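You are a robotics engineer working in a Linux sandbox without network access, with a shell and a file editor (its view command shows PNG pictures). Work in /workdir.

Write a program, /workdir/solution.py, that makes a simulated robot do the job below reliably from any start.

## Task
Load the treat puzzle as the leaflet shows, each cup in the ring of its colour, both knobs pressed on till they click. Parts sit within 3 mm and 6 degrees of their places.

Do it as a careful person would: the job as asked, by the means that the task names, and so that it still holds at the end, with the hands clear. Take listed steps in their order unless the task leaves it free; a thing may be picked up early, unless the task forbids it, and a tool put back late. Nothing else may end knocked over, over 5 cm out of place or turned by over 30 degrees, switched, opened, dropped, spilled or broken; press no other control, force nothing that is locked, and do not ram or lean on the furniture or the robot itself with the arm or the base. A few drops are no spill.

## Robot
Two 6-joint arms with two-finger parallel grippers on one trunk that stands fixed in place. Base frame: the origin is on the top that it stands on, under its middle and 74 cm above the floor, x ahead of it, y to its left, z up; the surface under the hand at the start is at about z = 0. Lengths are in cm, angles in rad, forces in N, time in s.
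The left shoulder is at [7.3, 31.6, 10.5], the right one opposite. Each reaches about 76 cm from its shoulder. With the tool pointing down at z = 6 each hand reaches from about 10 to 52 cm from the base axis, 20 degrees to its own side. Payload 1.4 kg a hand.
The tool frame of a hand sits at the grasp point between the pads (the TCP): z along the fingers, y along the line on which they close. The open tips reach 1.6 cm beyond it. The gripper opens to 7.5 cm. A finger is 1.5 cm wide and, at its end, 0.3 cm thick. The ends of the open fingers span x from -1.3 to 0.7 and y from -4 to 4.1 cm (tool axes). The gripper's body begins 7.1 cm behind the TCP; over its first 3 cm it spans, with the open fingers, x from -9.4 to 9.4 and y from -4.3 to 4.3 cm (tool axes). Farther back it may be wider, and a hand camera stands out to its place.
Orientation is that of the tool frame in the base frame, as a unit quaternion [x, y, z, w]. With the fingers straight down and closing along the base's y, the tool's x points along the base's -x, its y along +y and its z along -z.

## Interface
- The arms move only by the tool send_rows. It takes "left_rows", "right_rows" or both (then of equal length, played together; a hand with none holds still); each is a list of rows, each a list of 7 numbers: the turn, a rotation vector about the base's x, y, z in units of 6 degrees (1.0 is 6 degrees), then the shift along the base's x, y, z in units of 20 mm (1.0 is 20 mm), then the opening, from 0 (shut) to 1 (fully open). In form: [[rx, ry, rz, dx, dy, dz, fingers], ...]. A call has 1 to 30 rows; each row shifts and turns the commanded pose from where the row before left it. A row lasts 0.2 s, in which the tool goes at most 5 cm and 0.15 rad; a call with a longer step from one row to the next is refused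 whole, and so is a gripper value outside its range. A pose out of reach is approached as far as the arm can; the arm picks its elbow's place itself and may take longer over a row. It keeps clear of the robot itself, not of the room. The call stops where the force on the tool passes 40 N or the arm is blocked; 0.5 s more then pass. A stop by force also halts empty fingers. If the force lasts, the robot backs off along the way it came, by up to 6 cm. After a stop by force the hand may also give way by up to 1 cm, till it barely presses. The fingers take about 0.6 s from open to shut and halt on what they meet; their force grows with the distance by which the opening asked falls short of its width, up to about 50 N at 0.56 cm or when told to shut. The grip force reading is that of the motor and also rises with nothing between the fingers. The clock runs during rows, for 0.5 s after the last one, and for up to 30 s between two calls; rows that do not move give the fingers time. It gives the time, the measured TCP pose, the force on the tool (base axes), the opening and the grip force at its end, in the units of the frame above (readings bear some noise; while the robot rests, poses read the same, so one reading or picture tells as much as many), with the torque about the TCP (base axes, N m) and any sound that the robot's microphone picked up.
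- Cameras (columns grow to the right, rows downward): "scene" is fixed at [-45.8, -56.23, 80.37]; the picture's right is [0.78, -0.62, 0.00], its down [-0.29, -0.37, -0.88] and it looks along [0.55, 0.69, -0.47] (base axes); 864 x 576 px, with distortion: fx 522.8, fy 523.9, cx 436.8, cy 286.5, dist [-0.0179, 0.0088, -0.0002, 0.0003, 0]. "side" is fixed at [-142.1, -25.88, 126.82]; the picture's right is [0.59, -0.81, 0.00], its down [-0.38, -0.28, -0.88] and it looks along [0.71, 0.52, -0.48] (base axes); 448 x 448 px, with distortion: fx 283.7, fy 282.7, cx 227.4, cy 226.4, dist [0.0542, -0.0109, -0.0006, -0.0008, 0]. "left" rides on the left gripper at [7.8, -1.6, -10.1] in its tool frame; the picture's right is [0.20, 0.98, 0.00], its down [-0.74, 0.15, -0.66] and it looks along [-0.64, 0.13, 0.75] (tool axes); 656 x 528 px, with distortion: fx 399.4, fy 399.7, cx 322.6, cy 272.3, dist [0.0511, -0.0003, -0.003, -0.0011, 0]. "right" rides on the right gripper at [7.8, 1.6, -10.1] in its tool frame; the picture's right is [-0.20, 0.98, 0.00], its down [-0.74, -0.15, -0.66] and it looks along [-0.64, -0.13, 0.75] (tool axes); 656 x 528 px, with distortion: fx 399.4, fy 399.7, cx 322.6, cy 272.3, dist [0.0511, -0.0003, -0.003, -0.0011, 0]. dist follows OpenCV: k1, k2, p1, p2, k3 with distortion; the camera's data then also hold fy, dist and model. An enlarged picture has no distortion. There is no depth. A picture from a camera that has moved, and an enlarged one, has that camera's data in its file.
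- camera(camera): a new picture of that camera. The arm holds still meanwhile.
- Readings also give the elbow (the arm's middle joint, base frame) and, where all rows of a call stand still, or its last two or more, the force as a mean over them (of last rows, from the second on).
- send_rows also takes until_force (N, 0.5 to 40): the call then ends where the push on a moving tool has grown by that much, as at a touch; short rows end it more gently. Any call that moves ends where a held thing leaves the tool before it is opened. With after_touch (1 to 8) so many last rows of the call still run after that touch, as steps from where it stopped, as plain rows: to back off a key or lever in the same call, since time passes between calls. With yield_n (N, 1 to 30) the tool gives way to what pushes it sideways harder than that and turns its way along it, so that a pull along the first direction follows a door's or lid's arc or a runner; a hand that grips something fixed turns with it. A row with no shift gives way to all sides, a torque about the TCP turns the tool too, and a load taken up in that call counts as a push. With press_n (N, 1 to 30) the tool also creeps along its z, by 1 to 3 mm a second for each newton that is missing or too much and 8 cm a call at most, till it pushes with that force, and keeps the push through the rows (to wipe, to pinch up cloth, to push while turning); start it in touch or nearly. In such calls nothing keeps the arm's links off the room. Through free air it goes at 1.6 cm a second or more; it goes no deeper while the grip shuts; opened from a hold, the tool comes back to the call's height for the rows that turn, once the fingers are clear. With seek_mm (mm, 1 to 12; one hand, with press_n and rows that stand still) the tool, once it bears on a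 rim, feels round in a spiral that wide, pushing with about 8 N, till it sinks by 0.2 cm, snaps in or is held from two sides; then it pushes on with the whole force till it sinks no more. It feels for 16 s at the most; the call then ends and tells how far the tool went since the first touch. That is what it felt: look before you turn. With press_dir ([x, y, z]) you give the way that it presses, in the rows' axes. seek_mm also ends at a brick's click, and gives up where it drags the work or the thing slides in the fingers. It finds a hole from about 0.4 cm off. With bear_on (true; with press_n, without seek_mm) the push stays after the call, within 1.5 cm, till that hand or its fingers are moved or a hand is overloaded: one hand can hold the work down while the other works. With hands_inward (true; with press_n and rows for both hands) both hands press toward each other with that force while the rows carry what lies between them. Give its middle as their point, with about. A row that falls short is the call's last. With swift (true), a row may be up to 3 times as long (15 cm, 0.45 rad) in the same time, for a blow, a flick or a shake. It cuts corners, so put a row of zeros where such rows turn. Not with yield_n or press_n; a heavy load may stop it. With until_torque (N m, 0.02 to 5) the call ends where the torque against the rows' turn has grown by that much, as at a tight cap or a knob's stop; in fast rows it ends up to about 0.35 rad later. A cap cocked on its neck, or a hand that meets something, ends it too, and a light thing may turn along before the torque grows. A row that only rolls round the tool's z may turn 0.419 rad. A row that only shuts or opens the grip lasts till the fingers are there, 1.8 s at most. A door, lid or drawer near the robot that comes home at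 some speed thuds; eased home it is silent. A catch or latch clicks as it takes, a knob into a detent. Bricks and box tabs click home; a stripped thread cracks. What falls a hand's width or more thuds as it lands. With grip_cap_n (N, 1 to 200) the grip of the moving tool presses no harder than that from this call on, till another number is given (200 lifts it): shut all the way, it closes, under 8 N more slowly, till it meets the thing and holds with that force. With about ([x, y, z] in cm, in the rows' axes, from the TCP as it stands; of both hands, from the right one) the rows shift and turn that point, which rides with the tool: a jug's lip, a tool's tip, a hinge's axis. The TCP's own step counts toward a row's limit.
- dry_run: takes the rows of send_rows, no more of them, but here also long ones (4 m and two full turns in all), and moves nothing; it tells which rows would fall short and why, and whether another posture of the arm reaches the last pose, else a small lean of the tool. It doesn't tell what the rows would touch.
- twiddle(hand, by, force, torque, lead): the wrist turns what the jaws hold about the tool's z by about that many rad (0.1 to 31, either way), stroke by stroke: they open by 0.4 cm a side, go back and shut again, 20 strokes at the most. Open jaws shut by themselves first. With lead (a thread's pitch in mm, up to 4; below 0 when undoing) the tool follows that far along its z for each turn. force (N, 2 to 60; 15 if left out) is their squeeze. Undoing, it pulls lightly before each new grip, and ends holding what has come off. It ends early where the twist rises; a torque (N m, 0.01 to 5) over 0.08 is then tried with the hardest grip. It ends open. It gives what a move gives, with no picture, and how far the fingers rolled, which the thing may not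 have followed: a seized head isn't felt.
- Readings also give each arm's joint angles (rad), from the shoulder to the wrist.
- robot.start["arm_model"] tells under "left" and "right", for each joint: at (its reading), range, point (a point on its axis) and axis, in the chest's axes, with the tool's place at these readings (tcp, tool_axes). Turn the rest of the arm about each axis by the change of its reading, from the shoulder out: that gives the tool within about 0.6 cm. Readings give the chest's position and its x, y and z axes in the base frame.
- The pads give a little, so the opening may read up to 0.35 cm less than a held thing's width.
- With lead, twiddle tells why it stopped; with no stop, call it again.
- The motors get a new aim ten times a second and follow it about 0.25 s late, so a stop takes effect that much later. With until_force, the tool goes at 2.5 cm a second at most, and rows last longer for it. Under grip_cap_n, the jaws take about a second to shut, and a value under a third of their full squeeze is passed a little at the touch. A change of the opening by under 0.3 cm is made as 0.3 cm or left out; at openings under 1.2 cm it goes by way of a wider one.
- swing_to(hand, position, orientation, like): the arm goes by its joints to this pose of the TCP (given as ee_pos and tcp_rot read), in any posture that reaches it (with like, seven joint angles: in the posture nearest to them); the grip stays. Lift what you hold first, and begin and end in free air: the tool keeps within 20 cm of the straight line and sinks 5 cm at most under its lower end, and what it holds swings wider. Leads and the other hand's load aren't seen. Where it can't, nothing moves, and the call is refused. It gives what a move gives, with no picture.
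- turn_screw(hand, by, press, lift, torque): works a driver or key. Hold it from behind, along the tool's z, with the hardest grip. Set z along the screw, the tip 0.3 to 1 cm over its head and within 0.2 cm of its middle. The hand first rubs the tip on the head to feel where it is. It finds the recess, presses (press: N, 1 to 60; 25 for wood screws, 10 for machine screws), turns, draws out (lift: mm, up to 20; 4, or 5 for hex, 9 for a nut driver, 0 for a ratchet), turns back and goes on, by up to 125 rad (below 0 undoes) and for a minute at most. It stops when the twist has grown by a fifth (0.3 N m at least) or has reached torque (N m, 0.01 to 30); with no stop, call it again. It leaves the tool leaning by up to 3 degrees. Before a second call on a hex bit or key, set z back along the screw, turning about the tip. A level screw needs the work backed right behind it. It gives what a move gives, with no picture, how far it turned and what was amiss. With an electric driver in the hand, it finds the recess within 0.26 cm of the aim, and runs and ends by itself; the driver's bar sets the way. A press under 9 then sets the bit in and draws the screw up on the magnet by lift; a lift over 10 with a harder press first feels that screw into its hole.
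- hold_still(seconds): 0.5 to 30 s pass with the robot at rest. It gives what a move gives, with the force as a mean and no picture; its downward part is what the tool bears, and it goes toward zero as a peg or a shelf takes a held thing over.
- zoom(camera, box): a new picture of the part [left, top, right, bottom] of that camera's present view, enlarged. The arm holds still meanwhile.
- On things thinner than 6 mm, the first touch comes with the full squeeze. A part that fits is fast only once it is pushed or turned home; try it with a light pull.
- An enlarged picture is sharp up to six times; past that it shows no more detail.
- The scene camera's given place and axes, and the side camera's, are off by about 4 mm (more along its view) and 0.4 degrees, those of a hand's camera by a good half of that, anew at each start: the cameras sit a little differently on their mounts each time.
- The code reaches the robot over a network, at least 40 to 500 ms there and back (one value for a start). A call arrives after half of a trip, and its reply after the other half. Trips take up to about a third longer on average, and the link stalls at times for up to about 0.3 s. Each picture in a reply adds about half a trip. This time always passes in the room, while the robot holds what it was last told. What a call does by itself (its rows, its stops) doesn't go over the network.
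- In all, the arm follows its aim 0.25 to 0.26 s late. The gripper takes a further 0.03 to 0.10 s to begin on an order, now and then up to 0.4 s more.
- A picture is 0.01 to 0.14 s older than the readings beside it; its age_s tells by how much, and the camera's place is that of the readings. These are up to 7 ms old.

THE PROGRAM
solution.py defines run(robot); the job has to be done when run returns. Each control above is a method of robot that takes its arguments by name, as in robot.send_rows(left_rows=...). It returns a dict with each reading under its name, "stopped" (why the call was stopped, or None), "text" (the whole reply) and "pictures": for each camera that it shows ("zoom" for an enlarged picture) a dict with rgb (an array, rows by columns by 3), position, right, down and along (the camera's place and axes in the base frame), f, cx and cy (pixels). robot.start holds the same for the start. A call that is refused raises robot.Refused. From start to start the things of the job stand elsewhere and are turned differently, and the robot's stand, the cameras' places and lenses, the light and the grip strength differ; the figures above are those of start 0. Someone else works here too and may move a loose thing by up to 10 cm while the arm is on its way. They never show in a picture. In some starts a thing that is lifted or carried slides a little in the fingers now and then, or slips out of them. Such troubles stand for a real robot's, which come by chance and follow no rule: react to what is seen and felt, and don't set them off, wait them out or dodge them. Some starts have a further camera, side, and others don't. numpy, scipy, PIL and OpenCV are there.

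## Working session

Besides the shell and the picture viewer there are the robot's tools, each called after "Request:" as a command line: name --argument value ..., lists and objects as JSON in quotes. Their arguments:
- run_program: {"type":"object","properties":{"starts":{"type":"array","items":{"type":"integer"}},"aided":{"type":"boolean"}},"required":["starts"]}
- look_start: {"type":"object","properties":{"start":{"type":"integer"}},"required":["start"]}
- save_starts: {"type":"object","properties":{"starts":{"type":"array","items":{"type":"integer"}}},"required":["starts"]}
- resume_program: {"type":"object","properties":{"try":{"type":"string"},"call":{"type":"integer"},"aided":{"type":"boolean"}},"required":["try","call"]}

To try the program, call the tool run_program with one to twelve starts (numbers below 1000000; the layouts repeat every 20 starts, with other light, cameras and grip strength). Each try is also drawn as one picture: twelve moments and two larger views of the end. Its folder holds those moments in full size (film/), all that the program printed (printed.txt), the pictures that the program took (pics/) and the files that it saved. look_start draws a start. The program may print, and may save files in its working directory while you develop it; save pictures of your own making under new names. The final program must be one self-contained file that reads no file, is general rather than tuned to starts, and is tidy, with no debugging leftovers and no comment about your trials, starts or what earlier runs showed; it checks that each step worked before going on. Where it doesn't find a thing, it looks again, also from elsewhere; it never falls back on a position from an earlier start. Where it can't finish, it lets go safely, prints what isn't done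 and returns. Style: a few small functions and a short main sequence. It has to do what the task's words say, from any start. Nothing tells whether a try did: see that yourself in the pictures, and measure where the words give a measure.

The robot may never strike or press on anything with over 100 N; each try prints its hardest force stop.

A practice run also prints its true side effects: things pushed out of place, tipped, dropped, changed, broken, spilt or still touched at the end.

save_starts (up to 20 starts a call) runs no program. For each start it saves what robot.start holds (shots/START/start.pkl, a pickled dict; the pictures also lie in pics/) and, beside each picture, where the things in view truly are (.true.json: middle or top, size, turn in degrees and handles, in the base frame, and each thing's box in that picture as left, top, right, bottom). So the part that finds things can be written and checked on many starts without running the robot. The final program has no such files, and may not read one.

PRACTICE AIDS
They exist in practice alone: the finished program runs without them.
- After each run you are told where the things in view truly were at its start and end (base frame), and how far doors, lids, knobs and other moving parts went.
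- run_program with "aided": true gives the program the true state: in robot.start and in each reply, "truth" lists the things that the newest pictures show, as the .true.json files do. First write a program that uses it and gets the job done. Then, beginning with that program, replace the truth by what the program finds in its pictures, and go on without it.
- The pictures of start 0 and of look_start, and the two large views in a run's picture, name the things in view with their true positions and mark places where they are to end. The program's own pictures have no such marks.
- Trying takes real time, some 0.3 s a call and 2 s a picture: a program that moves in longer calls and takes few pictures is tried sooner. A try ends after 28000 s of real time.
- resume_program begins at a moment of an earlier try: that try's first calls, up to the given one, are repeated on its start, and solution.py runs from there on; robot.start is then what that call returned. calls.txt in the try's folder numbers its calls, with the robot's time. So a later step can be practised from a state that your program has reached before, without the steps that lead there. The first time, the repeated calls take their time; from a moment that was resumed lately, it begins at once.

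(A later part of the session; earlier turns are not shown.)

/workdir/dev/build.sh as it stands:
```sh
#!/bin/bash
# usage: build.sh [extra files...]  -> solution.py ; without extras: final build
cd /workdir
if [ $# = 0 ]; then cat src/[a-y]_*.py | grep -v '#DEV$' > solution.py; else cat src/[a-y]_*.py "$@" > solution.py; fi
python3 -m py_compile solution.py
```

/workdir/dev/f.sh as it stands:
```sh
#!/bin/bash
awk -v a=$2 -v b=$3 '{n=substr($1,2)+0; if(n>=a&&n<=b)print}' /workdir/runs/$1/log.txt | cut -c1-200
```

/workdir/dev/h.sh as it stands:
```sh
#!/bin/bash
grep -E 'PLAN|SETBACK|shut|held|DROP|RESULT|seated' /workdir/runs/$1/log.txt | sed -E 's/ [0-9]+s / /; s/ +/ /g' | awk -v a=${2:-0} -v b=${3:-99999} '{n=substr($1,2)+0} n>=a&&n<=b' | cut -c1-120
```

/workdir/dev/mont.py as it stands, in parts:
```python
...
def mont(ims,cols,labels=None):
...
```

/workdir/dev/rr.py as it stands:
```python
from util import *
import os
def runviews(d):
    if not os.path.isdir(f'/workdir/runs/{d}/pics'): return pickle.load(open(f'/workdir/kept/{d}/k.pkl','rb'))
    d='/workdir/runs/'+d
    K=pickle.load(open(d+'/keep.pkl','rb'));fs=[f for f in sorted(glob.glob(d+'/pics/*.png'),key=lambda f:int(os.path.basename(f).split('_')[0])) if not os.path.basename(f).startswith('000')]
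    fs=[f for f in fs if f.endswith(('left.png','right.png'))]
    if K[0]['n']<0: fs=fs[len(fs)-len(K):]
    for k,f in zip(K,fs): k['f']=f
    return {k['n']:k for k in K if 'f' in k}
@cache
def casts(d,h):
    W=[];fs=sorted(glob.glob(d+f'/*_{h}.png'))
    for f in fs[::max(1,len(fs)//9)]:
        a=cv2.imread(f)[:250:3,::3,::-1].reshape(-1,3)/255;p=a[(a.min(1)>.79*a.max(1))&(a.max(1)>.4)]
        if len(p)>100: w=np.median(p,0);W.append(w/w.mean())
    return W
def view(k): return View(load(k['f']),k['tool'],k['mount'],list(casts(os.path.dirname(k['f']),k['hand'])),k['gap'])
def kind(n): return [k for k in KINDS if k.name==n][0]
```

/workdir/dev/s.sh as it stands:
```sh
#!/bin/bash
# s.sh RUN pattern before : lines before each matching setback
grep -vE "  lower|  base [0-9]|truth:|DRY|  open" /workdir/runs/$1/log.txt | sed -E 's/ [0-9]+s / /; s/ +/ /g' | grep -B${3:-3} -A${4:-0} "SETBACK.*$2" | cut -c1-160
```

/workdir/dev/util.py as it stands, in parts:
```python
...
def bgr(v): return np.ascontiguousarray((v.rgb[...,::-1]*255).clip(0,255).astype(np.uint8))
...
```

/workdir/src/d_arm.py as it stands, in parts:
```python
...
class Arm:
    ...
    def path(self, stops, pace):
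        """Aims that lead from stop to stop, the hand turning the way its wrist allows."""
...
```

Request:
resume_program --try "034_start419" --call 384

```text
start 419: the program ran to its end; ended at 547 s after 11 calls; force stops 0; side effects: none; picture: runs/039_start419/film.png
truly, at the start (base frame, cm): puzzle base middle [32.8, 13.0, 2.9], turned -89.0 degrees; mint treat middle [36.1, 51.4, 1.6], turned -153.0 degrees; liver treat middle [40.6, 46.3, 1.6], turned -55.0 degrees; mint treat middle [35.8, 39.0, 1.6], turned -47.0 degrees; liver treat middle [30.5, 50.0, 1.6], turned -90.0 degrees; mint treat middle [27.1, 28.3, 0.8], turned -85.0 degrees; liver treat middle [28.1, 34.9, 1.6], turned -164.0 degrees; mint treat middle [23.3, 43.0, 1.6], turned -90.0 degrees; hiding cup middle [28.7, -12.1, 2.7], turned 42.0 degrees; hiding cup middle [30.3, -19.4, 2.7], turned -95.0 degrees; hiding cup middle [7.5, -14.9, 1.9], turned 113.0 degrees; hiding cup middle [22.5, -18.7, 2.7], turned -95.0 degrees; bone cover middle [38.8, -15.2, 2.1], turned -95.0 degrees; lock knob middle [21.9, 49.1, 2.1], turned -33.0 degrees; lock knob middle [20.3, 35.4, 2.1], turned 82.0 degrees; treat parts board middle [30.5, 43.0, 0.6], turned -90.0 degrees
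truly, at the end (base frame, cm): puzzle base middle [32.8, 13.0, 2.9], turned -89.0 degrees; mint treat middle [39.5, 8.5, 2.6], turned 145.0 degrees; mint treat middle [39.2, 17.9, 2.6], turned 79.0 degrees; mint treat middle [26.3, 8.3, 2.6], turned -106.0 degrees; hiding cup middle [28.7, -12.1, 2.7], turned 42.0 degrees; hiding cup middle [26.1, 17.4, 3.7], turned -68.0 degrees; hiding cup middle [7.5, -14.9, 1.9], turned 113.0 degrees; hiding cup middle [22.5, -18.7, 2.7], turned -95.0 degrees; bone cover middle [32.8, 13.0, 3.1], turned -89.0 degrees; lock knob middle [20.3, 35.4, 2.1], turned 81.0 degrees; treat parts board middle [30.5, 43.0, 0.6], turned -90.0 degrees; cup parts board middle [31.1, -14.5, 0.6], turned -95.0 degrees; mane ring middle [21.3, -40.7, -18.6], turned -90.0 degrees; poodle neck middle [33.0, -41.3, -17.6], turned -90.0 degrees; poodle tail middle [40.5, -41.3, -17.4], turned -90.0 degrees; head parts board middle [30.5, -32.5, -19.6], turned -90.0 degrees
[  6.9 -15.1   7.4]
free [  5.3 -12.   10.3]
rest [24.3 42.8 12.4]
```

```bash
cd /workdir/dev; ./build.sh dev/hooks.py; cat chk.py
```

```text
"""chk.py 'bx by yaw  x y z  x y z ...' ... : mm from the nearest seat of that height"""
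import sys,numpy as np
S={2.6:[(x,0) for x in(-4.4,0,4.4)]+[(a*4.6,b*6.6) for a in(-1,1) for b in(-1,1)],3.7:[(a*4.6,b*6.6) for a in(-1,1) for b in(-1,1)],3.1:[(0,0)],5.7:[(-8.8,0),(8.8,0)]}
for a in sys.argv[1:]:
    v=np.array(a.replace(',',' ').split(),float).reshape(-1,3);b=v[0];o=[]
    for x,y,z in v[1:]:
        p=complex(x-b[0],y-b[1])*np.exp(-1j*np.radians(b[2]));o.append(round(10*min(abs(p-complex(*s)) for s in S[z]),1))
    print([float(x) for x in o])
```

Request:
run_program --starts '[501,503,504,505,506,509,510,512,514,516,518,519]'

```text
start 501: the program ran to its end; ended at 1230 s after 835 calls; force stops 0; side effects: none; picture: runs/040_start501/film.png
truly, at the start (base frame, cm): puzzle base middle [23.8, 13.2, 2.9], turned 178.0 degrees; mint treat middle [39.1, 49.0, 1.6], turned 89.0 degrees; liver treat middle [30.0, 50.3, 1.6], turned 73.0 degrees; mint treat middle [35.3, 42.3, 1.6], turned -37.0 degrees; liver treat middle [43.5, 27.4, 0.8], turned 127.0 degrees; mint treat middle [28.0, 44.8, 1.6], turned -10.0 degrees; liver treat middle [29.4, 35.5, 1.6], turned -11.0 degrees; mint treat middle [23.3, 43.0, 1.6], turned -90.0 degrees; hiding cup middle [30.0, -9.0, 2.7], turned -90.0 degrees; hiding cup middle [30.2, -19.0, 2.7], turned -90.0 degrees; hiding cup middle [20.9, -13.1, 2.7], turned -25.0 degrees; hiding cup middle [10.3, -13.8, 1.9], turned 26.0 degrees; bone cover middle [38.3, -14.0, 2.1], turned -90.0 degrees; lock knob middle [20.6, 48.1, 2.1], turned 21.0 degrees; lock knob middle [21.1, 33.7, 2.1], turned -2.0 degrees; treat parts board middle [30.5, 43.0, 0.6], turned -90.0 degrees
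truly, at the end (base frame, cm): puzzle base middle [23.8, 13.2, 2.9], turned 178.0 degrees; hiding cup middle [28.3, 6.5, 3.7], turned -35.0 degrees; hiding cup middle [28.6, 19.6, 3.7], turned -45.0 degrees; hiding cup middle [19.5, 19.9, 3.7], turned -75.0 degrees; hiding cup middle [19.0, 6.6, 3.7], turned 57.0 degrees; bone cover middle [23.9, 13.2, 3.1], turned -1.0 degrees; lock knob middle [32.6, 12.9, 5.7], turned 162.0 degrees; lock knob middle [15.0, 13.4, 5.7], turned -94.0 degrees; treat parts board middle [30.3, 42.8, 0.6], turned -89.0 degrees; cup parts board middle [30.5, -14.0, 0.6], turned -90.0 degrees; head parts board middle [30.5, -32.5, -19.6], turned -90.0 degrees
Setback: the red cup needs another grip
Setback: the yellow cup has slipped
Setback: the knob has slipped
The puzzle is loaded.

start 503: the program ran to its end; ended at 942 s after 688 calls; force stops 0; side effects: none; picture: runs/040_start503/film.png
truly, at the start (base frame, cm): puzzle base middle [30.0, 14.5, 2.9], turned -90.0 degrees; mint treat middle [35.9, 41.3, 1.6], turned 2.0 degrees; liver treat middle [41.2, 35.3, 1.6], turned -122.0 degrees; mint treat middle [43.8, 28.7, 0.8], turned -153.0 degrees; liver treat middle [32.8, 48.7, 1.6], turned 14.0 degrees; mint treat middle [40.8, 41.4, 1.6], turned 145.0 degrees; liver treat middle [32.0, 37.1, 1.6], turned 92.0 degrees; mint treat middle [25.0, 44.7, 1.6], turned 92.0 degrees; hiding cup middle [30.5, -10.9, 2.7], turned -92.0 degrees; hiding cup middle [30.4, -20.9, 2.7], turned -92.0 degrees; hiding cup middle [22.7, -10.6, 2.7], turned -92.0 degrees; hiding cup middle [12.5, -15.8, 1.9], turned 179.0 degrees; bone cover middle [38.7, -16.1, 2.1], turned -92.0 degrees; lock knob middle [30.6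, 43.5, 2.1], turned -77.0 degrees; lock knob middle [23.2, 39.8, 2.1], turned -126.0 degrees; treat parts board middle [30.5, 43.0, 0.6], turned -90.0 degrees
truly, at the end (base frame, cm): puzzle base middle [30.0, 14.5, 2.9], turned -90.0 degrees; hiding cup middle [36.5, 19.1, 3.7], turned -62.0 degrees; hiding cup middle [23.4, 19.1, 3.7], turned 42.0 degrees; hiding cup middle [23.4, 9.8, 3.7], turned -108.0 degrees; hiding cup middle [36.6, 9.9, 3.7], turned -150.0 degrees; bone cover middle [30.0, 14.4, 3.1], turned -90.0 degrees; lock knob middle [30.0, 5.7, 5.7], turned -49.0 degrees; lock knob middle [30.0, 23.3, 5.7], turned 127.0 degrees; treat parts board middle [30.5, 43.0, 0.6], turned -90.0 degrees; cup parts board middle [30.9, -15.9, 0.6], turned -92.0 degrees; mane ring middle [21.3, -40.7, -18.6], turned -90.0 degrees; poodle neck middle [33.0, -41.3, -17.6], turned -90.0 degrees; poodle tail middle [40.5, -41.3, -17.4], turned -90.0 degrees; head parts board middle [30.5, -32.5, -19.6], turned -90.0 degrees; puzzle leaflet middle [59.3, 18.7, 13.3], turned -89.0 degrees
Setback: the liver treat has slipped
The puzzle is loaded.

start 504: the program ran to its end; ended at 908 s after 599 calls; force stops 0; side effects: none; picture: runs/040_start504/film.png
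truly, at the start (base frame, cm): puzzle base middle [34.3, 14.3, 2.9], turned 84.0 degrees; mint treat middle [38.9, 50.8, 1.6], turned 50.0 degrees; liver treat middle [40.0, 44.6, 1.6], turned 42.0 degrees; mint treat middle [32.9, 42.7, 1.6], turned -112.0 degrees; liver treat middle [27.9, 48.9, 1.6], turned -63.0 degrees; mint treat middle [27.9, 40.7, 1.6], turned 61.0 degrees; liver treat middle [35.7, 34.9, 1.6], turned -46.0 degrees; mint treat middle [23.4, 43.0, 1.6], turned -86.0 degrees; hiding cup middle [29.5, -6.4, 2.7], turned 160.0 degrees; hiding cup middle [32.8, -23.8, 2.7], turned -73.0 degrees; hiding cup middle [10.1, -12.6, 1.9], turned -60.0 degrees; hiding cup middle [23.8, -14.9, 2.7], turned -71.0 degrees; bone cover middle [39.6, -15.2, 2.1], turned -85.0 degrees; lock knob middle [21.3, 52.0, 2.1], turned -13.0 degrees; lock knob middle [21.7, 38.3, 2.1], turned -30.0 degrees; treat parts board middle [30.6, 43.5, 0.6], turned -86.0 degrees
truly, at the end (base frame, cm): puzzle base middle [34.3, 14.3, 2.9], turned 84.0 degrees; mint treat middle [28.2, 19.6, 2.6], turned -92.0 degrees; liver treat middle [34.3, 14.2, 2.6], turned -69.0 degrees; mint treat middle [41.3, 18.2, 2.6], turned 106.0 degrees; liver treat middle [34.8, 18.7, 2.6], turned 172.0 degrees; mint treat middle [40.5, 9.1, 2.6], turned 101.0 degrees; liver treat middle [33.8, 9.9, 2.6], turned -21.0 degrees; mint treat middle [27.3, 10.3, 2.6], turned -121.0 degrees; hiding cup middle [27.2, 10.4, 3.7], turned -130.0 degrees; hiding cup middle [40.3, 9.0, 3.7], turned -66.0 degrees; hiding cup middle [41.3, 18.2, 3.7], turned -7.0 degrees; hiding cup middle [28.1, 19.6, 3.7], turned -28.0 degrees; bone cover middle [34.2, 14.2, 3.1], turned -96.0 degrees; lock knob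 middle [33.4, 5.5, 5.7], turned -19.0 degrees; lock knob middle [35.2, 23.1, 5.7], turned -155.0 degrees; treat parts board middle [30.6, 43.5, 0.6], turned -86.0 degrees
The puzzle is loaded.

start 505: the program ran to its end; ended at 865 s after 548 calls; force stops 0; side effects: none; picture: runs/040_start505/film.png
truly, at the start (base frame, cm): puzzle base middle [27.8, 12.7, 2.9], turned 12.0 degrees; mint treat middle [38.5, 44.4, 1.6], turned 65.0 degrees; liver treat middle [32.8, 42.4, 1.6], turned -62.0 degrees; mint treat middle [35.6, 37.4, 1.6], turned -160.0 degrees; liver treat middle [29.4, 50.1, 1.6], turned -22.0 degrees; mint treat middle [25.6, 43.8, 1.6], turned -56.0 degrees; liver treat middle [37.8, 26.1, 0.8], turned -78.0 degrees; mint treat middle [18.1, 50.5, 1.6], turned 165.0 degrees; hiding cup middle [26.0, -9.7, 2.7], turned -64.0 degrees; hiding cup middle [29.0, -18.3, 2.7], turned 100.0 degrees; hiding cup middle [13.6, -5.7, 1.9], turned -134.0 degrees; hiding cup middle [5.9, -7.9, 1.9], turned 177.0 degrees; bone cover middle [38.3, -14.0, 2.1], turned -90.0 degrees; lock knob middle [33.4, 32.9, 2.1], turned -5.0 degrees; lock knob middle [17.4, 34.6, 2.1], turned -120.0 degrees; treat parts board middle [27.8, 42.1, 0.6], turned -90.0 degrees
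truly, at the end (base frame, cm): puzzle base middle [27.8, 12.7, 2.9], turned 12.0 degrees; mint treat middle [31.0, 20.1, 2.6], turned -89.0 degrees; liver treat middle [32.1, 13.5, 2.6], turned -82.0 degrees; mint treat middle [24.6, 5.3, 2.6], turned -133.0 degrees; liver treat middle [27.8, 12.7, 2.6], turned -101.0 degrees; mint treat middle [22.0, 18.3, 2.6], turned -149.0 degrees; liver treat middle [23.4, 11.9, 2.6], turned -173.0 degrees; mint treat middle [33.7, 7.1, 2.6], turned 161.0 degrees; hiding cup middle [22.0, 18.3, 3.7], turned -53.0 degrees; hiding cup middle [24.6, 5.2, 3.7], turned 142.0 degrees; hiding cup middle [33.7, 7.3, 3.7], turned -167.0 degrees; hiding cup middle [31.0, 20.1, 3.7], turned 174.0 degrees; bone cover middle [27.8, 12.7, 3.1], turned -168.0 degrees; lock knob middle [19.2, 10.9, 5.7], turned -60.0 degrees; lock knob middle [36.4, 14.5, 5.7], turned 41.0 degrees; treat parts board middle [27.8, 42.1, 0.6], turned -90.0 degrees
Setback: the mint treat needs another grip
The puzzle is loaded.

start 506: the program ran to its end; ended at 930 s after 690 calls; force stops 0; side effects: none; picture: runs/040_start506/film.png
truly, at the start (base frame, cm): puzzle base middle [34.4, 26.2, 2.9], turned -91.0 degrees; mint treat middle [35.1, 44.2, 1.6], turned -110.0 degrees; liver treat middle [23.2, 44.3, 1.6], turned 142.0 degrees; mint treat middle [33.4, 50.1, 1.6], turned 80.0 degrees; liver treat middle [28.2, 43.5, 1.6], turned 36.0 degrees; mint treat middle [27.8, 50.6, 1.6], turned 23.0 degrees; liver treat middle [41.2, 47.6, 1.6], turned -135.0 degrees; mint treat middle [20.0, 54.8, 1.6], turned 36.0 degrees; hiding cup middle [26.8, 5.3, 2.7], turned -5.0 degrees; hiding cup middle [30.2, -9.0, 2.7],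 turned -90.0 degrees; hiding cup middle [10.0, 0.4, 1.9], turned 156.0 degrees; hiding cup middle [7.7, -8.9, 1.9], turned -135.0 degrees; bone cover middle [38.3, -4.0, 2.1], turned -90.0 degrees; lock knob middle [20.1, 60.1, 2.1], turned -114.0 degrees; lock knob middle [21.9, 49.0, 2.1], turned -171.0 degrees; treat parts board middle [30.5, 53.0, 0.6], turned -90.0 degrees
truly, at the end (base frame, cm): puzzle base middle [34.4, 26.2, 2.9], turned -91.0 degrees; hiding cup middle [41.1, 30.7, 3.7], turned 14.0 degrees; hiding cup middle [27.9, 30.9, 3.7], turned -53.0 degrees; hiding cup middle [27.7, 21.8, 3.7], turned -109.0 degrees; hiding cup middle [41.0, 21.5, 3.7], turned -56.0 degrees; bone cover middle [34.4, 26.2, 3.1], turned -91.0 degrees; lock knob middle [34.2, 17.4, 5.7], turned -169.0 degrees; lock knob middle [34.6, 35.0, 5.7], turned 119.0 degrees; treat parts board middle [30.5, 53.0, 0.6], turned -90.0 degrees; head parts board middle [30.5, -22.5, -19.6], turned -90.0 degrees; cup parts board middle [30.5, -4.0, 0.6], turned -90.0 degrees
Setback: the red cup has slipped
The puzzle is loaded.

start 509: the program ran to its end; ended at 863 s after 580 calls; force stops 0; side effects: none; picture: runs/040_start509/film.png
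truly, at the start (base frame, cm): puzzle base middle [21.6, 10.0, 2.9], turned -178.0 degrees; mint treat middle [37.7, 43.4, 1.6], turned -89.0 degrees; liver treat middle [40.3, 35.8, 1.6], turned -156.0 degrees; mint treat middle [32.2, 39.4, 1.6], turned -100.0 degrees; mint treat middle [34.0, 32.4, 1.6], turned -3.0 degrees; liver treat middle [21.2, 43.8, 1.6], turned -100.0 degrees; mint treat middle [20.5, 37.5, 1.6], turned -124.0 degrees; hiding cup middle [29.0, -11.4, 2.7], turned -47.0 degrees; hiding cup middle [32.2, -26.1, 2.7], turned 177.0 degrees; hiding cup middle [4.0, -11.0, 1.9], turned -53.0 degrees; hiding cup middle [22.0, -14.0, 2.7], turned -178.0 degrees; bone cover middle [39.1, -17.5, 2.1], turned -88.0 degrees; lock knob middle [26.5, 25.8, 2.1], turned 55.0 degrees; lock knob middle [20.4, 25.0, 2.1], turned 159.0 degrees; treat parts board middle [30.8, 35.7, 0.6], turned -89.0 degrees; cup parts board middle [31.3, -17.8, 0.6], turned -88.0 degrees
truly, at the end (base frame, cm): puzzle base middle [21.6, 10.0, 2.9], turned -178.0 degrees; mint treat middle [17.2, 3.4, 2.6], turned -132.0 degrees; liver treat middle [26.0, 10.3, 2.6], turned 12.0 degrees; mint treat middle [17.0, 16.5, 2.6], turned -158.0 degrees; mint treat middle [26.1, 16.8, 2.6], turned -105.0 degrees; hiding cup middle [26.3, 3.6, 3.7], turned 1.0 degrees; hiding cup middle [26.0, 16.7, 3.7], turned -135.0 degrees; hiding cup middle [16.8, 16.5, 3.7], turned 40.0 degrees; hiding cup middle [17.2, 3.3, 3.7], turned -160.0 degrees; bone cover middle [21.6, 10.1, 3.1], turned -179.0 degrees; lock knob middle [30.4, 10.3, 5.7], turned -60.0 degrees; lock knob middle [12.8, 9.8, 5.7], turned 116.0 degrees; treat parts board middle [30.8, 35.7, 0.6], turned -89.0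 degrees; cup parts board middle [31.3, -17.8, 0.6], turned -88.0 degrees; mane ring middle [21.3, -45.7, -18.6], turned -90.0 degrees; poodle neck middle [33.0, -46.3, -17.6], turned -90.0 degrees
Setback: the liver treat has moved
The puzzle is loaded.

start 510: the program ran to its end; ended at 1280 s after 706 calls; force stops 0; side effects: none; picture: runs/040_start510/film.png
truly, at the start (base frame, cm): puzzle base middle [29.5, 9.6, 2.9], turned 18.0 degrees; mint treat middle [40.0, 47.8, 1.6], turned -147.0 degrees; liver treat middle [35.2, 44.8, 1.6], turned -7.0 degrees; mint treat middle [20.8, 35.6, 1.6], turned 55.0 degrees; liver treat middle [27.7, 30.1, 1.6], turned -104.0 degrees; mint treat middle [32.4, 39.4, 1.6], turned -145.0 degrees; liver treat middle [32.3, 33.2, 1.6], turned 10.0 degrees; mint treat middle [37.4, 36.5, 1.6], turned 9.0 degrees; hiding cup middle [26.4, -13.8, 2.7], turned 148.0 degrees; hiding cup middle [30.7, -26.6, 2.7], turned -91.0 degrees; hiding cup middle [12.4, -16.5, 1.9], turned -105.0 degrees; hiding cup middle [23.0, -23.5, 2.7], turned -1.0 degrees; bone cover middle [38.9, -21.8, 2.1], turned -91.0 degrees; lock knob middle [25.6, 44.3, 2.1], turned -70.0 degrees; lock knob middle [27.3, 35.3, 2.1], turned 124.0 degrees; cup parts board middle [31.1, -21.6, 0.6], turned -91.0 degrees
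truly, at the end (base frame, cm): puzzle base middle [29.5, 9.6, 2.9], turned 18.0 degrees; hiding cup middle [23.0, 14.5, 3.7], turned 169.0 degrees; hiding cup middle [27.1, 1.8, 3.7], turned -11.0 degrees; hiding cup middle [35.7, 4.6, 3.7], turned -40.0 degrees; hiding cup middle [31.8, 17.2, 3.7], turned -103.0 degrees; bone cover middle [29.4, 9.6, 3.1], turned -162.0 degrees; lock knob middle [37.8, 12.2, 5.7], turned -143.0 degrees; lock knob middle [21.1, 6.9, 5.7], turned 97.0 degrees; treat parts board middle [30.2, 37.7, 0.6], turned -88.0 degrees; cup parts board middle [31.1, -21.6, 0.6], turned -91.0 degrees; poodle head middle [31.0, -35.1, -17.1], turned -90.0 degrees; head parts board middle [30.5, -37.5, -19.6], turned -90.0 degrees; topknot middle [21.3, -29.7, -18.3], turned -90.0 degrees; poodle tail middle [40.5, -46.3, -17.4], turned -90.0 degrees; tail pompon middle [40.5, -40.5, -18.4], turned -90.0 degrees; poodle ear middle [40.5, -34.5, -17.8], turned -90.0 degrees
The puzzle is loaded.

start 512: the program ran to its end; ended at 985 s after 683 calls; force stops 0; side effects: none; picture: runs/040_start512/film.png
truly, at the start (base frame, cm): puzzle base middle [31.3, 3.9, 2.9], turned -94.0 degrees; mint treat middle [38.7, 42.3, 1.6], turned -121.0 degrees; liver treat middle [30.9, 25.5, 1.6], turned -177.0 degrees; mint treat middle [25.8, 22.8, 1.6], turned -115.0 degrees; liver treat middle [41.2, 33.3, 1.6], turned 113.0 degrees; liver treat middle [17.2, 18.7, 0.8], turned -91.0 degrees; mint treat middle [36.7, 25.6, 1.6], turned 72.0 degrees; hiding cup middle [31.2, -19.0, 2.7], turned -90.0 degrees; hiding cup middle [31.0, -26.4, 2.7], turned 53.0 degrees; hiding cup middle [12.7, -16.9, 1.9], turned 175.0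 degrees; hiding cup middle [23.3, -14.9, 2.7], turned 136.0 degrees; bone cover middle [39.5, -24.0, 2.1], turned -90.0 degrees; lock knob middle [25.6, 29.0, 2.1], turned 175.0 degrees; cup parts board middle [31.7, -24.0, 0.6], turned -90.0 degrees; treat parts board middle [30.5, 33.0, 0.6], turned -90.0 degrees; puzzle leaflet middle [57.3, 2.0, 13.3], turned -85.0 degrees
truly, at the end (base frame, cm): puzzle base middle [31.3, 3.9, 2.9], turned -94.0 degrees; hiding cup middle [38.1, 8.1, 3.7], turned 100.0 degrees; hiding cup middle [24.9, 8.9, 3.7], turned 64.0 degrees; hiding cup middle [24.3, -0.3, 3.7], turned 156.0 degrees; hiding cup middle [37.5, -1.2, 3.7], turned 132.0 degrees; bone cover middle [31.3, 3.9, 3.1], turned 86.0 degrees; lock knob middle [30.7, -4.9, 5.7], turned 17.0 degrees; lock knob middle [31.9, 12.7, 5.7], turned 108.0 degrees; treat parts board middle [30.4, 32.8, 0.6], turned -89.0 degrees; cup parts board middle [31.7, -24.0, 0.6], turned -90.0 degrees; head parts board middle [30.5, -42.5, -19.6], turned -90.0 degrees; leg parts board middle [30.5, 50.5, -19.6], turned -90.0 degrees; gift goods board middle [31.0, -20.0, -19.9], turned -90.0 degrees
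Setback: the liver treat has slipped
Setback: the mint treat has moved
Setback: the bone has slipped
The puzzle is loaded.

start 514: the program ran to its end; ended at 1049 s after 721 calls; force stops 0; side effects: none; picture: runs/040_start514/film.png
truly, at the start (base frame, cm): puzzle base middle [24.4, 28.0, 2.9], turned -178.0 degrees; mint treat middle [39.8, 62.8, 1.6], turned -146.0 degrees; liver treat middle [40.5, 53.0, 1.6], turned 48.0 degrees; mint treat middle [41.5, 36.0, 0.8], turned -46.0 degrees; liver treat middle [20.0, 62.5, 1.6], turned 163.0 degrees; mint treat middle [32.6, 47.3, 1.6], turned -101.0 degrees; liver treat middle [35.7, 57.3, 1.6], turned 8.0 degrees; mint treat middle [21.0, 52.4, 1.6], turned 173.0 degrees; hiding cup middle [20.3, 11.2, 1.9], turned -152.0 degrees; hiding cup middle [32.0, -6.1, 2.7], turned 10.0 degrees; hiding cup middle [9.3, 1.4, 1.9], turned -25.0 degrees; hiding cup middle [7.4, -9.8, 1.9], turned 66.0 degrees; bone cover middle [39.3, -2.7, 2.1], turned -87.0 degrees; lock knob middle [25.0, 61.6, 2.1], turned -118.0 degrees; lock knob middle [26.4, 43.6, 2.1], turned -27.0 degrees; treat parts board middle [31.4, 53.7, 0.6], turned -86.0 degrees
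truly, at the end (base frame, cm): puzzle base middle [24.4, 28.0, 2.9], turned -178.0 degrees; mint treat middle [20.2, 21.3, 2.6], turned 171.0 degrees; liver treat middle [24.4, 28.0, 2.6], turned -70.0 degrees; mint treat middle [29.2, 21.6, 2.6], turned -44.0 degrees; liver treat middle [20.0, 27.9, 2.6], turned 105.0 degrees; mint treat middle [19.7, 34.4, 2.6], turned -174.0 degrees; liver treat middle [28.9, 28.1, 2.6], turned -34.0 degrees; mint treat middle [28.8, 34.8, 2.6], turned 27.0 degrees; hiding cup middle [29.3, 21.6, 3.7], turned -16.0 degrees; hiding cup middle [28.8, 34.9, 3.7], turned 87.0 degrees; hiding cup middle [19.5, 34.4, 3.7], turned -100.0 degrees; hiding cup middle [20.0, 21.3, 3.7], turned 97.0 degrees; bone cover middle [24.4, 28.0, 3.1], turned 2.0 degrees; lock knob middle [15.6, 27.7, 5.7], turned -161.0 degrees; lock knob middle [33.2, 28.4, 5.7], turned -160.0 degrees; treat parts board middle [31.3, 53.7, 0.6], turned -86.0 degrees
Setback: the mint treat does not go in
Setback: something is in the hand's way
The puzzle is loaded.

start 516: the program ran to its end; ended at 895 s after 598 calls; force stops 0; side effects: none; picture: runs/040_start516/film.png
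truly, at the start (base frame, cm): puzzle base middle [30.4, -0.6, 2.9], turned 166.0 degrees; mint treat middle [37.1, 36.4, 1.6], turned -86.0 degrees; liver treat middle [41.3, 24.1, 1.6], turned 129.0 degrees; mint treat middle [36.8, 19.7, 1.6], turned 89.0 degrees; liver treat middle [28.7, 29.8, 1.6], turned 148.0 degrees; mint treat middle [30.1, 25.0, 1.6], turned 38.0 degrees; liver treat middle [31.4, 20.6, 1.6], turned -86.0 degrees; mint treat middle [23.4, 27.9, 1.6], turned -86.0 degrees; hiding cup middle [28.9, -25.8, 2.7], turned -80.0 degrees; hiding cup middle [30.4, -39.0, 2.7], turned -171.0 degrees; hiding cup middle [21.1, -24.5, 2.7], turned 102.0 degrees; hiding cup middle [23.1, -37.0, 2.7], turned -80.0 degrees; bone cover middle [37.9, -29.3, 2.1], turned -80.0 degrees; lock knob middle [22.7, 35.3, 2.1], turned -86.0 degrees; lock knob middle [22.1, 19.6, 2.1], turned 39.0 degrees; cup parts board middle [30.3, -30.7, 0.6], turned -80.0 degrees
truly, at the end (base frame, cm): puzzle base middle [30.4, -0.6, 2.9], turned 166.0 degrees; mint treat middle [27.5, 6.9, 2.6], turned -146.0 degrees; liver treat middle [30.4, -0.7, 2.6], turned 99.0 degrees; mint treat middle [33.2, -8.2, 2.6], turned 88.0 degrees; liver treat middle [34.7, -1.7, 2.6], turned 118.0 degrees; mint treat middle [36.4, 4.6, 2.6], turned -21.0 degrees; liver treat middle [26.1, 0.5, 2.6], turned -101.0 degrees; mint treat middle [24.3, -5.9, 2.6], turned -41.0 degrees; hiding cup middle [33.1, -8.1, 3.7], turned -6.0 degrees; hiding cup middle [36.4, 4.6, 3.7], turned -112.0 degrees; hiding cup middle [27.5, 6.8, 3.7], turned 160.0 degrees; hiding cup middle [24.3, -5.9, 3.7], turned 9.0 degrees; bone cover middle [30.4, -0.6, 3.1], turned -14.0 degrees; lock knob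 middle [21.8, 1.5, 5.7], turned -176.0 degrees; lock knob middle [38.9, -2.8, 5.7], turned -6.0 degrees; cup parts board middle [30.3, -30.7, 0.6], turned -80.0 degrees
The puzzle is loaded.

start 518: the program ran to its end; ended at 824 s after 599 calls; force stops 0; side effects: none; picture: runs/040_start518/film.png
truly, at the start (base frame, cm): puzzle base middle [33.2, 3.5, 2.9], turned -92.0 degrees; mint treat middle [41.2, 35.0, 1.6], turned 13.0 degrees; liver treat middle [34.7, 30.0, 1.6], turned 23.0 degrees; mint treat middle [39.6, 25.5, 1.6], turned 165.0 degrees; liver treat middle [35.9, 37.6, 1.6], turned 132.0 degrees; mint treat middle [23.1, 32.4, 1.6], turned -160.0 degrees; liver treat middle [23.5, 18.0, 0.8], turned 98.0 degrees; mint treat middle [28.6, 23.0, 1.6], turned 16.0 degrees; hiding cup middle [27.2, -15.9, 2.7], turned -106.0 degrees; hiding cup middle [24.9, -33.1, 2.7], turned 5.0 degrees; hiding cup middle [13.7, -22.9, 1.9], turned 108.0 degrees; hiding cup middle [14.4, -15.3, 1.9], turned 60.0 degrees; bone cover middle [38.3, -24.0, 2.1], turned -90.0 degrees; lock knob middle [23.1, 40.5, 2.1], turned -90.0 degrees; lock knob middle [34.3, 22.4, 2.1], turned 67.0 degrees; treat parts board middle [30.5, 33.0, 0.6], turned -90.0 degrees
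truly, at the end (base frame, cm): puzzle base middle [33.2, 3.5, 2.9], turned -92.0 degrees; mint treat middle [39.9, 7.8, 2.6], turned -36.0 degrees; liver treat middle [33.3, 7.9, 2.6], turned -24.0 degrees; mint treat middle [26.4, -0.8, 2.6], turned 162.0 degrees; liver treat middle [33.2, 3.5, 2.6], turned 55.0 degrees; mint treat middle [39.7, -1.4, 2.6], turned 107.0 degrees; liver treat middle [33.0, -0.9, 2.6], turned 50.0 degrees; mint treat middle [26.8, 8.5, 2.6], turned -17.0 degrees; hiding cup middle [39.9, 7.9, 3.7], turned -79.0 degrees; hiding cup middle [26.7, 8.3, 3.7], turned 60.0 degrees; hiding cup middle [26.4, -0.8, 3.7], turned 120.0 degrees; hiding cup middle [39.6, -1.4, 3.7], turned 177.0 degrees; bone cover middle [33.2, 3.5, 3.1], turned -92.0 degrees; lock knob middle [32.8, -5.3, 5.7], turned 178.0 degrees; lock knob middle [33.5, 12.3, 5.7], turned 35.0 degrees; treat parts board middle [30.5, 33.0, 0.6], turned -90.0 degrees
Setback: the liver treat has moved
The puzzle is loaded.

start 519: the program ran to its end; ended at 867 s after 583 calls; force stops 0; side effects: none; picture: runs/040_start519/film.png
truly, at the start (base frame, cm): puzzle base middle [32.8, 13.0, 2.9], turned -89.0 degrees; mint treat middle [36.1, 51.4, 1.6], turned -153.0 degrees; liver treat middle [40.6, 46.3, 1.6], turned -55.0 degrees; mint treat middle [35.8, 39.0, 1.6], turned -47.0 degrees; liver treat middle [30.5, 50.0, 1.6], turned -90.0 degrees; mint treat middle [27.1, 28.3, 0.8], turned -85.0 degrees; liver treat middle [28.1, 34.9, 1.6], turned -164.0 degrees; mint treat middle [23.3, 43.0, 1.6], turned -90.0 degrees; hiding cup middle [28.7, -12.1, 2.7], turned 42.0 degrees; hiding cup middle [30.3, -19.4, 2.7], turned -95.0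 degrees; hiding cup middle [7.5, -14.9, 1.9], turned 113.0 degrees; hiding cup middle [22.5, -18.7, 2.7], turned -95.0 degrees; bone cover middle [38.8, -15.2, 2.1], turned -95.0 degrees; lock knob middle [21.9, 49.1, 2.1], turned -33.0 degrees; lock knob middle [20.3, 35.4, 2.1], turned 82.0 degrees; treat parts board middle [30.5, 43.0, 0.6], turned -90.0 degrees
truly, at the end (base frame, cm): puzzle base middle [32.8, 13.0, 2.9], turned -89.0 degrees; mint treat middle [39.5, 8.5, 2.6], turned 144.0 degrees; liver treat middle [33.0, 8.6, 2.6], turned -12.0 degrees; mint treat middle [26.1, 17.6, 2.6], turned -93.0 degrees; liver treat middle [32.8, 12.9, 2.6], turned 179.0 degrees; mint treat middle [39.3, 17.8, 2.6], turned 80.0 degrees; liver treat middle [32.6, 17.4, 2.6], turned 135.0 degrees; mint treat middle [26.3, 8.4, 2.6], turned -106.0 degrees; hiding cup middle [39.2, 17.7, 3.7], turned 70.0 degrees; hiding cup middle [26.1, 17.5, 3.7], turned -68.0 degrees; hiding cup middle [26.2, 8.2, 3.7], turned 97.0 degrees; hiding cup middle [39.5, 8.5, 3.7], turned 38.0 degrees; bone cover middle [32.7, 13.0, 3.1], turned -89.0 degrees; lock knob middle [32.9, 4.2, 5.7], turned 53.0 degrees; lock knob middle [32.6, 21.8, 5.7], turned -56.0 degrees; treat parts board middle [30.5, 43.0, 0.6], turned -90.0 degrees
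Setback: the yellow cup needs another grip
Setback: the knob has moved
The puzzle is loaded.
```

```bash
cd /workdir/dev; python3 chk.py "23.8 13.2 178 28.3 6.5 3.7 28.6 19.6 3.7 19.5 19.9 3.7 19.0 6.6 3.7 23.9 13.2 3.1 32.6 12.9 5.7 15.0 13.4 5.7" "30 14.5 -90 36.5 19.1 3.7 23.4 19.1 3.7 23.4 9.8 3.7 36.6 9.9 3.7" "34.3 14.3 84 28.2 19.6 2.6 41.3 18.2 2.6 40.5 9.1 2.6 27.3 10.3 2.6 27.2 10.4 3.7 40.3 9 3.7 41.3 18.2 3.7 28.1 19.6 3.7" "27.8 12.7 12 32.1 13.5 2.6 23.4 11.9 2.6 33.7 7.1 2.6 22 18.3 3.7 24.6 5.2 3.7 33.7 7.3 3.7 31 20.1 3.7" "34.4 26.2 -91 41.1 30.7 3.7 27.9 30.9 3.7 27.7 21.8 3.7 41 21.5 3.7" "21.6 10 -178 17.2 3.4 2.6 26 10.3 2.6 17 16.5 2.6 26.1 16.8 2.6 26.3 3.6 3.7 26 16.7 3.7 16.8 16.5 3.7 17.2 3.3 3.7" "29.5 9.6 18 23 14.5 3.7 27.1 1.8 3.7 35.7 4.6 3.7 31.8 17.2 3.7" "31.3 3.9 -94 38.1 8.1 3.7 24.9 8.9 3.7 24.3 -.3 3.7 37.5 -1.2 3.7" "24.4 28 -178 20.2 21.3 2.6 29.2 21.6 2.6 19.7 34.4 2.6 29.3 21.6 3.7 28.8 34.9 3.7 19.5 34.4 3.7 20 21.3 3.7" "30.4 -.6 166 33.1 -8.1 3.7 36.4 4.6 3.7 27.5 6.8 3.7 24.3 -5.9 3.7" "33.2 3.5 -92 26.8 8.5 2.6 39.9 7.9 3.7 26.7 8.3 3.7 26.4 -.8 3.7 39.6 -1.4 3.7" "32.8 13 -89 33 8.6 2.6 39.2 17.7 3.7 26.1 17.5 3.7 26.2 8.2 3.7 39.5 8.5 3.7"
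cat > ends.py <<'E'
from rr import *
import sys
ims=[];lab=[]
for d in sorted(glob.glob(f'../runs/{sys.argv[1]}_*')):
    fs=sorted(glob.glob(d+'/pics/*.png'),key=lambda f:int(os.path.basename(f).split('_')[0]))
    ims.append(cv2.resize(cv2.imread(fs[-1])[:440],None,fx=.45,fy=.45,interpolation=cv2.INTER_AREA));lab.append(d[-3:])
cv2.imwrite('/tmp/a.png',mont(ims,4,lab))
E
python3 ends.py 040; ./s.sh 040_start514 "" 7 0 | cut -c1-130; ./s.sh 040_start519 "has moved" 4 2 | cut -c1-130;  ./s.sh 040_start518 "has moved" 4 2| cut -c1-130; ./s.sh 040_start509 "has moved" 4 2| cut -c1-130
```

```text
[1.4, 0.4, 0.9, 1.7, 1.0, 0.1, 1.1]
[1.0, 0.0, 1.0, 0.0]
[0.4, 0.5, 1.3, 1.2, 0.6, 0.9, 0.5, 1.2]
[1.1, 1.5, 1.0, 1.2, 1.1, 1.0, 0.7]
[0.3, 0.2, 0.9, 0.8]
[1.6, 1.5, 2.4, 1.4, 1.3, 0.7, 0.7, 0.7]
[1.0, 1.2, 2.6, 1.0]
[1.3, 1.5, 1.2, 0.8]
[1.8, 0.4, 1.3, 0.8, 1.5, 0.8, 0.7]
[1.7, 1.1, 1.2, 0.4]
[1.8, 0.7, 0.7, 0.8, 0.8]
[1.2, 1.2, 0.3, 1.2, 0.3]
#292 seen left 
#295 sight 196 0.93 [ 0.1 -2.3 -0. ]
#295 miss [1.2 1.3 1.8]
#298 sight 189 0.92 [-0.1 -0.6 0.1]
#298 miss [ 0.2 0. -0.5]
#304 sight 175 0.88 [-0. 0.1 -0.1]
#304 seated? [-0.4 0. 4.5]
#304 SETBACK the mint treat does not go in
--
#573 sight 261 0.91 [ 0. -1.3 1.1]
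#573 RESULT blue cup [ 0.2 0. -0. ] 19 1.0
#575 PLAN purple cup True left 0.6 tilt 0 [ 5.6 -12.1 3.4] 165 [20.2 20.9 4.5] -43 tilt 0
#578 seen left purp[ 5. -12. 0.6]
#581 pick [-0.1 -0.1 0.4] 72 1.0
#582 STRAIN [ -4.2 2.6 -14.9] [ 1.8 -3. 10.8]
#583 STRAIN [ -2.9 2.1 -29.4] [ 1.6 -1.9 14.5]
#584 SETBACK something is in the hand's way
#476 RESULT purple cup [ 0.5 0.5 -0. ] 8 1.0
#480 PLAN knob True left -0.0 tilt 0 [21.8 49.5 3.1] 45 [33.2 23.1 6.7] -78 tilt 0
#482 seen left knob[25.8 49.4 0.9]
#486 pick [0. 0. 0.] 0 0.01
#486 SETBACK the knob has moved
#490 seen left knob[28.5 49.4 0.8]
#492 PLAN knob True left 0.0 tilt -1 [19.7 37.3 4.2] 60 [33.2 23.1 6.7] -78 tilt 0
#55 RESULT liver treat [0.2 0.1 0.1] 54 0.75
#57 PLAN liver treat True left 0.2 tilt -8 [35.7 37.5 3.3] 15 [33.2 4.1 4.1] -63 tilt -8
#59 seen left live[35.7 37.4 0.9] mint[39.2 25.5 0.7] mint[40.9 34.8 0.9]
#62 pick [0. 0. 0.] 0 0.01
#62 SETBACK the liver treat has moved
#66 seen left mint[39.2 25.5 0.7] mint[40.8 34.8 0.9]
#68 LOOK left [24. 43.] [22.6 39.2]
#94 seen left mint[33.9 33.2 0.9] mint[20.4 38.1 1.1] live[21.2 31.1 0.9]
#96 PLAN liver treat True left 0.0 tilt 0 [21.2 31.1 3.2] 45 [17.4 9.5 4. ] -12 tilt 0
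#98 seen left live[21.1 31. 0.8] mint[33.5 33. 1. ] mint[31.6 39.8 1.3] mint[20.3 37.7 1.2] mint[37. 43.8 1.2] knob[26.6 26.5 0.6]
#104 pick [0. 0. 0.] 0 0.01
#104 SETBACK the liver treat has moved
#108 seen left mint[20.3 37.8 1.1] mint[31.7 39.8 1.2] mint[36.9 43.7 1.2] knob[26.6 26.4 0.6] live[26.9 33.9 0.9] knob[20.6 25.4 
#110 PLAN liver treat True left -0.1 tilt 0 [26.9 33.9 3.2] 15 [17.4 9.5 4. ] -12 tilt 0
```

View /tmp/a.png

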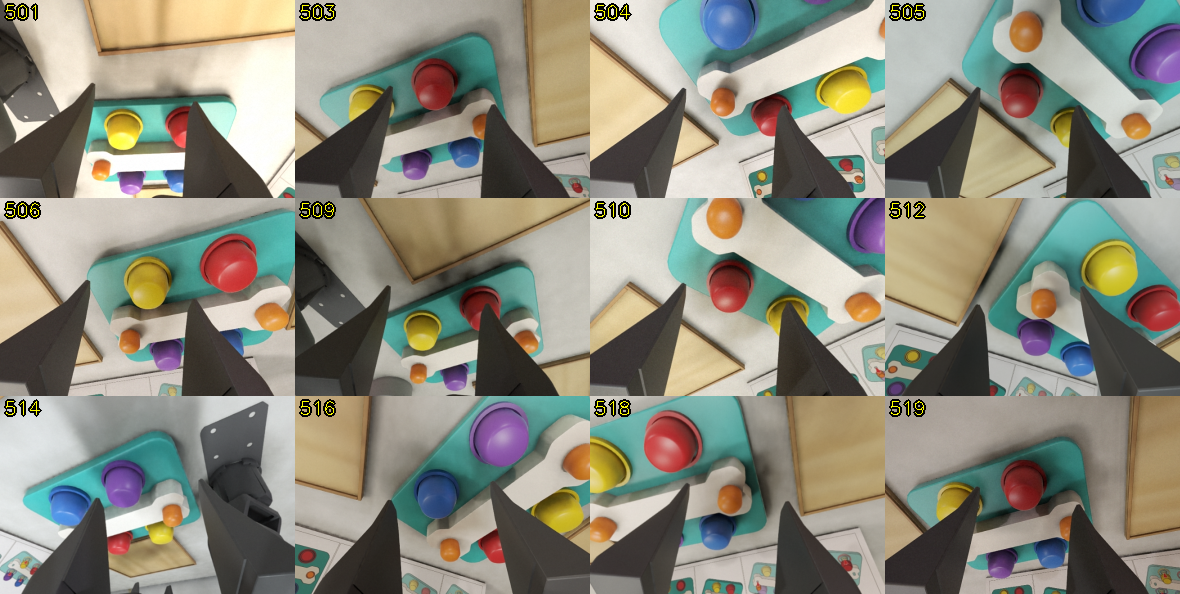

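```bash
cd /workdir/dev; ./f.sh 040_start514 265 304 | grep -vE " base [0-9]" | sed -E 's/ [0-9]+s / /; s/ +/ /g' | cut -c1-120; ./h.sh 040_start514 305 345;  ./h.sh 040_start514 584 620; python3 - <<'E'
from rr import *
R=runviews('040_start514');ns=[298,304,578,581]
cv2.imwrite('/tmp/a.png',mont([bgr(view(R[n]))[:430] for n in ns],2,ns))
E
```

```text
#269 pick [-0.1 0.2 0.7] 54 0.83
#271 open [-2.2 0.1 -4.6] 3.89
#272 shut [-2.7 0.7 -5.7] 2.46
#276 held [-1.1 0.1 -0.7] [-0. -0.1 0. ] 30 29 0.91 
#276 seen left 
#280 sight 197 0.91 [-1. -1.7 0.2]
#280 miss [ 2.6 -0.5 3. ]
#283 sight 190 0.92 [ 0.4 -0.3 0.2]
#283 miss [0. 0.2 0.5]
#284 lower [-0.4 -0.4 4.4] [0.1 0.4 0.8] [-3.8 -0.1 -1.1]
#285 lower [-0.3 0.5 4.1] [0. 0.7 4.2] [-3.4 0.8 -4.3]
#286 lower [-0.5 -0.5 3.7] [0.1 3.3 8.4] [-3.5 -0.3 -6.8]
#287 lower [-0.1 0.2 3.7] [-0.3 1.8 10.5] [-3. 0.9 -9.8]
#289 sight 181 0.91 [ 0. -0.3 -0.2]
#289 seated? [-0.4 0.4 4.5]
#292 held [-0. -0.1 -0. ] [-0. -0. 0.] 31 32 0.94 
#292 seen left 
#295 sight 196 0.93 [ 0.1 -2.3 -0. ]
#295 miss [1.2 1.3 1.8]
#298 sight 189 0.92 [-0.1 -0.6 0.1]
#298 miss [ 0.2 0. -0.5]
#299 lower [-0.2 0.1 4.8] [-0.3 -0.6 0.5] [-3.3 -2.4 -1.1]
#300 lower [ 0. -0.2 4.5] [0.8 0.2 4.7] [-3.5 -2.2 -3.8]
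#301 lower [0.1 0.2 4.3] [1.2 1.9 8.8] [-3.2 -0.7 -6.6]
#302 lower [0.4 0.8 3.9] [-0.2 1.8 11.2] [-3.9 -1.4 -9.2]
#304 sight 175 0.88 [-0. 0.1 -0.1]
#304 seated? [-0.4 0. 4.5]
#304 SETBACK the mint treat does not go in
#321 PLAN mint treat True left 1.4 tilt -16 [39.2 63.8 3.9] 45 [19.7 20.9 4.2] 2 tilt -16
#336 shut [-0.5 -1.8 -0.3] 2.41
#340 held [ 0.4 -0.6 -0.3] [-0. 0.1 0. ] 32 36 0.82 
#584 SETBACK something is in the hand's way
#590 PLAN purple cup True left 0.8 tilt -9 [ 5.1 -11.8 3.4] -105 [20.1 21.1 4.6] -73 tilt -8
#601 shut [-1.2 0.6 -1.7] 4.58
#605 held [0.9 0.1 0.2] [0.2 0.1 0. ] 42 41 0.96 
#618 seated? [ 0.1 -0. 0.3]
```

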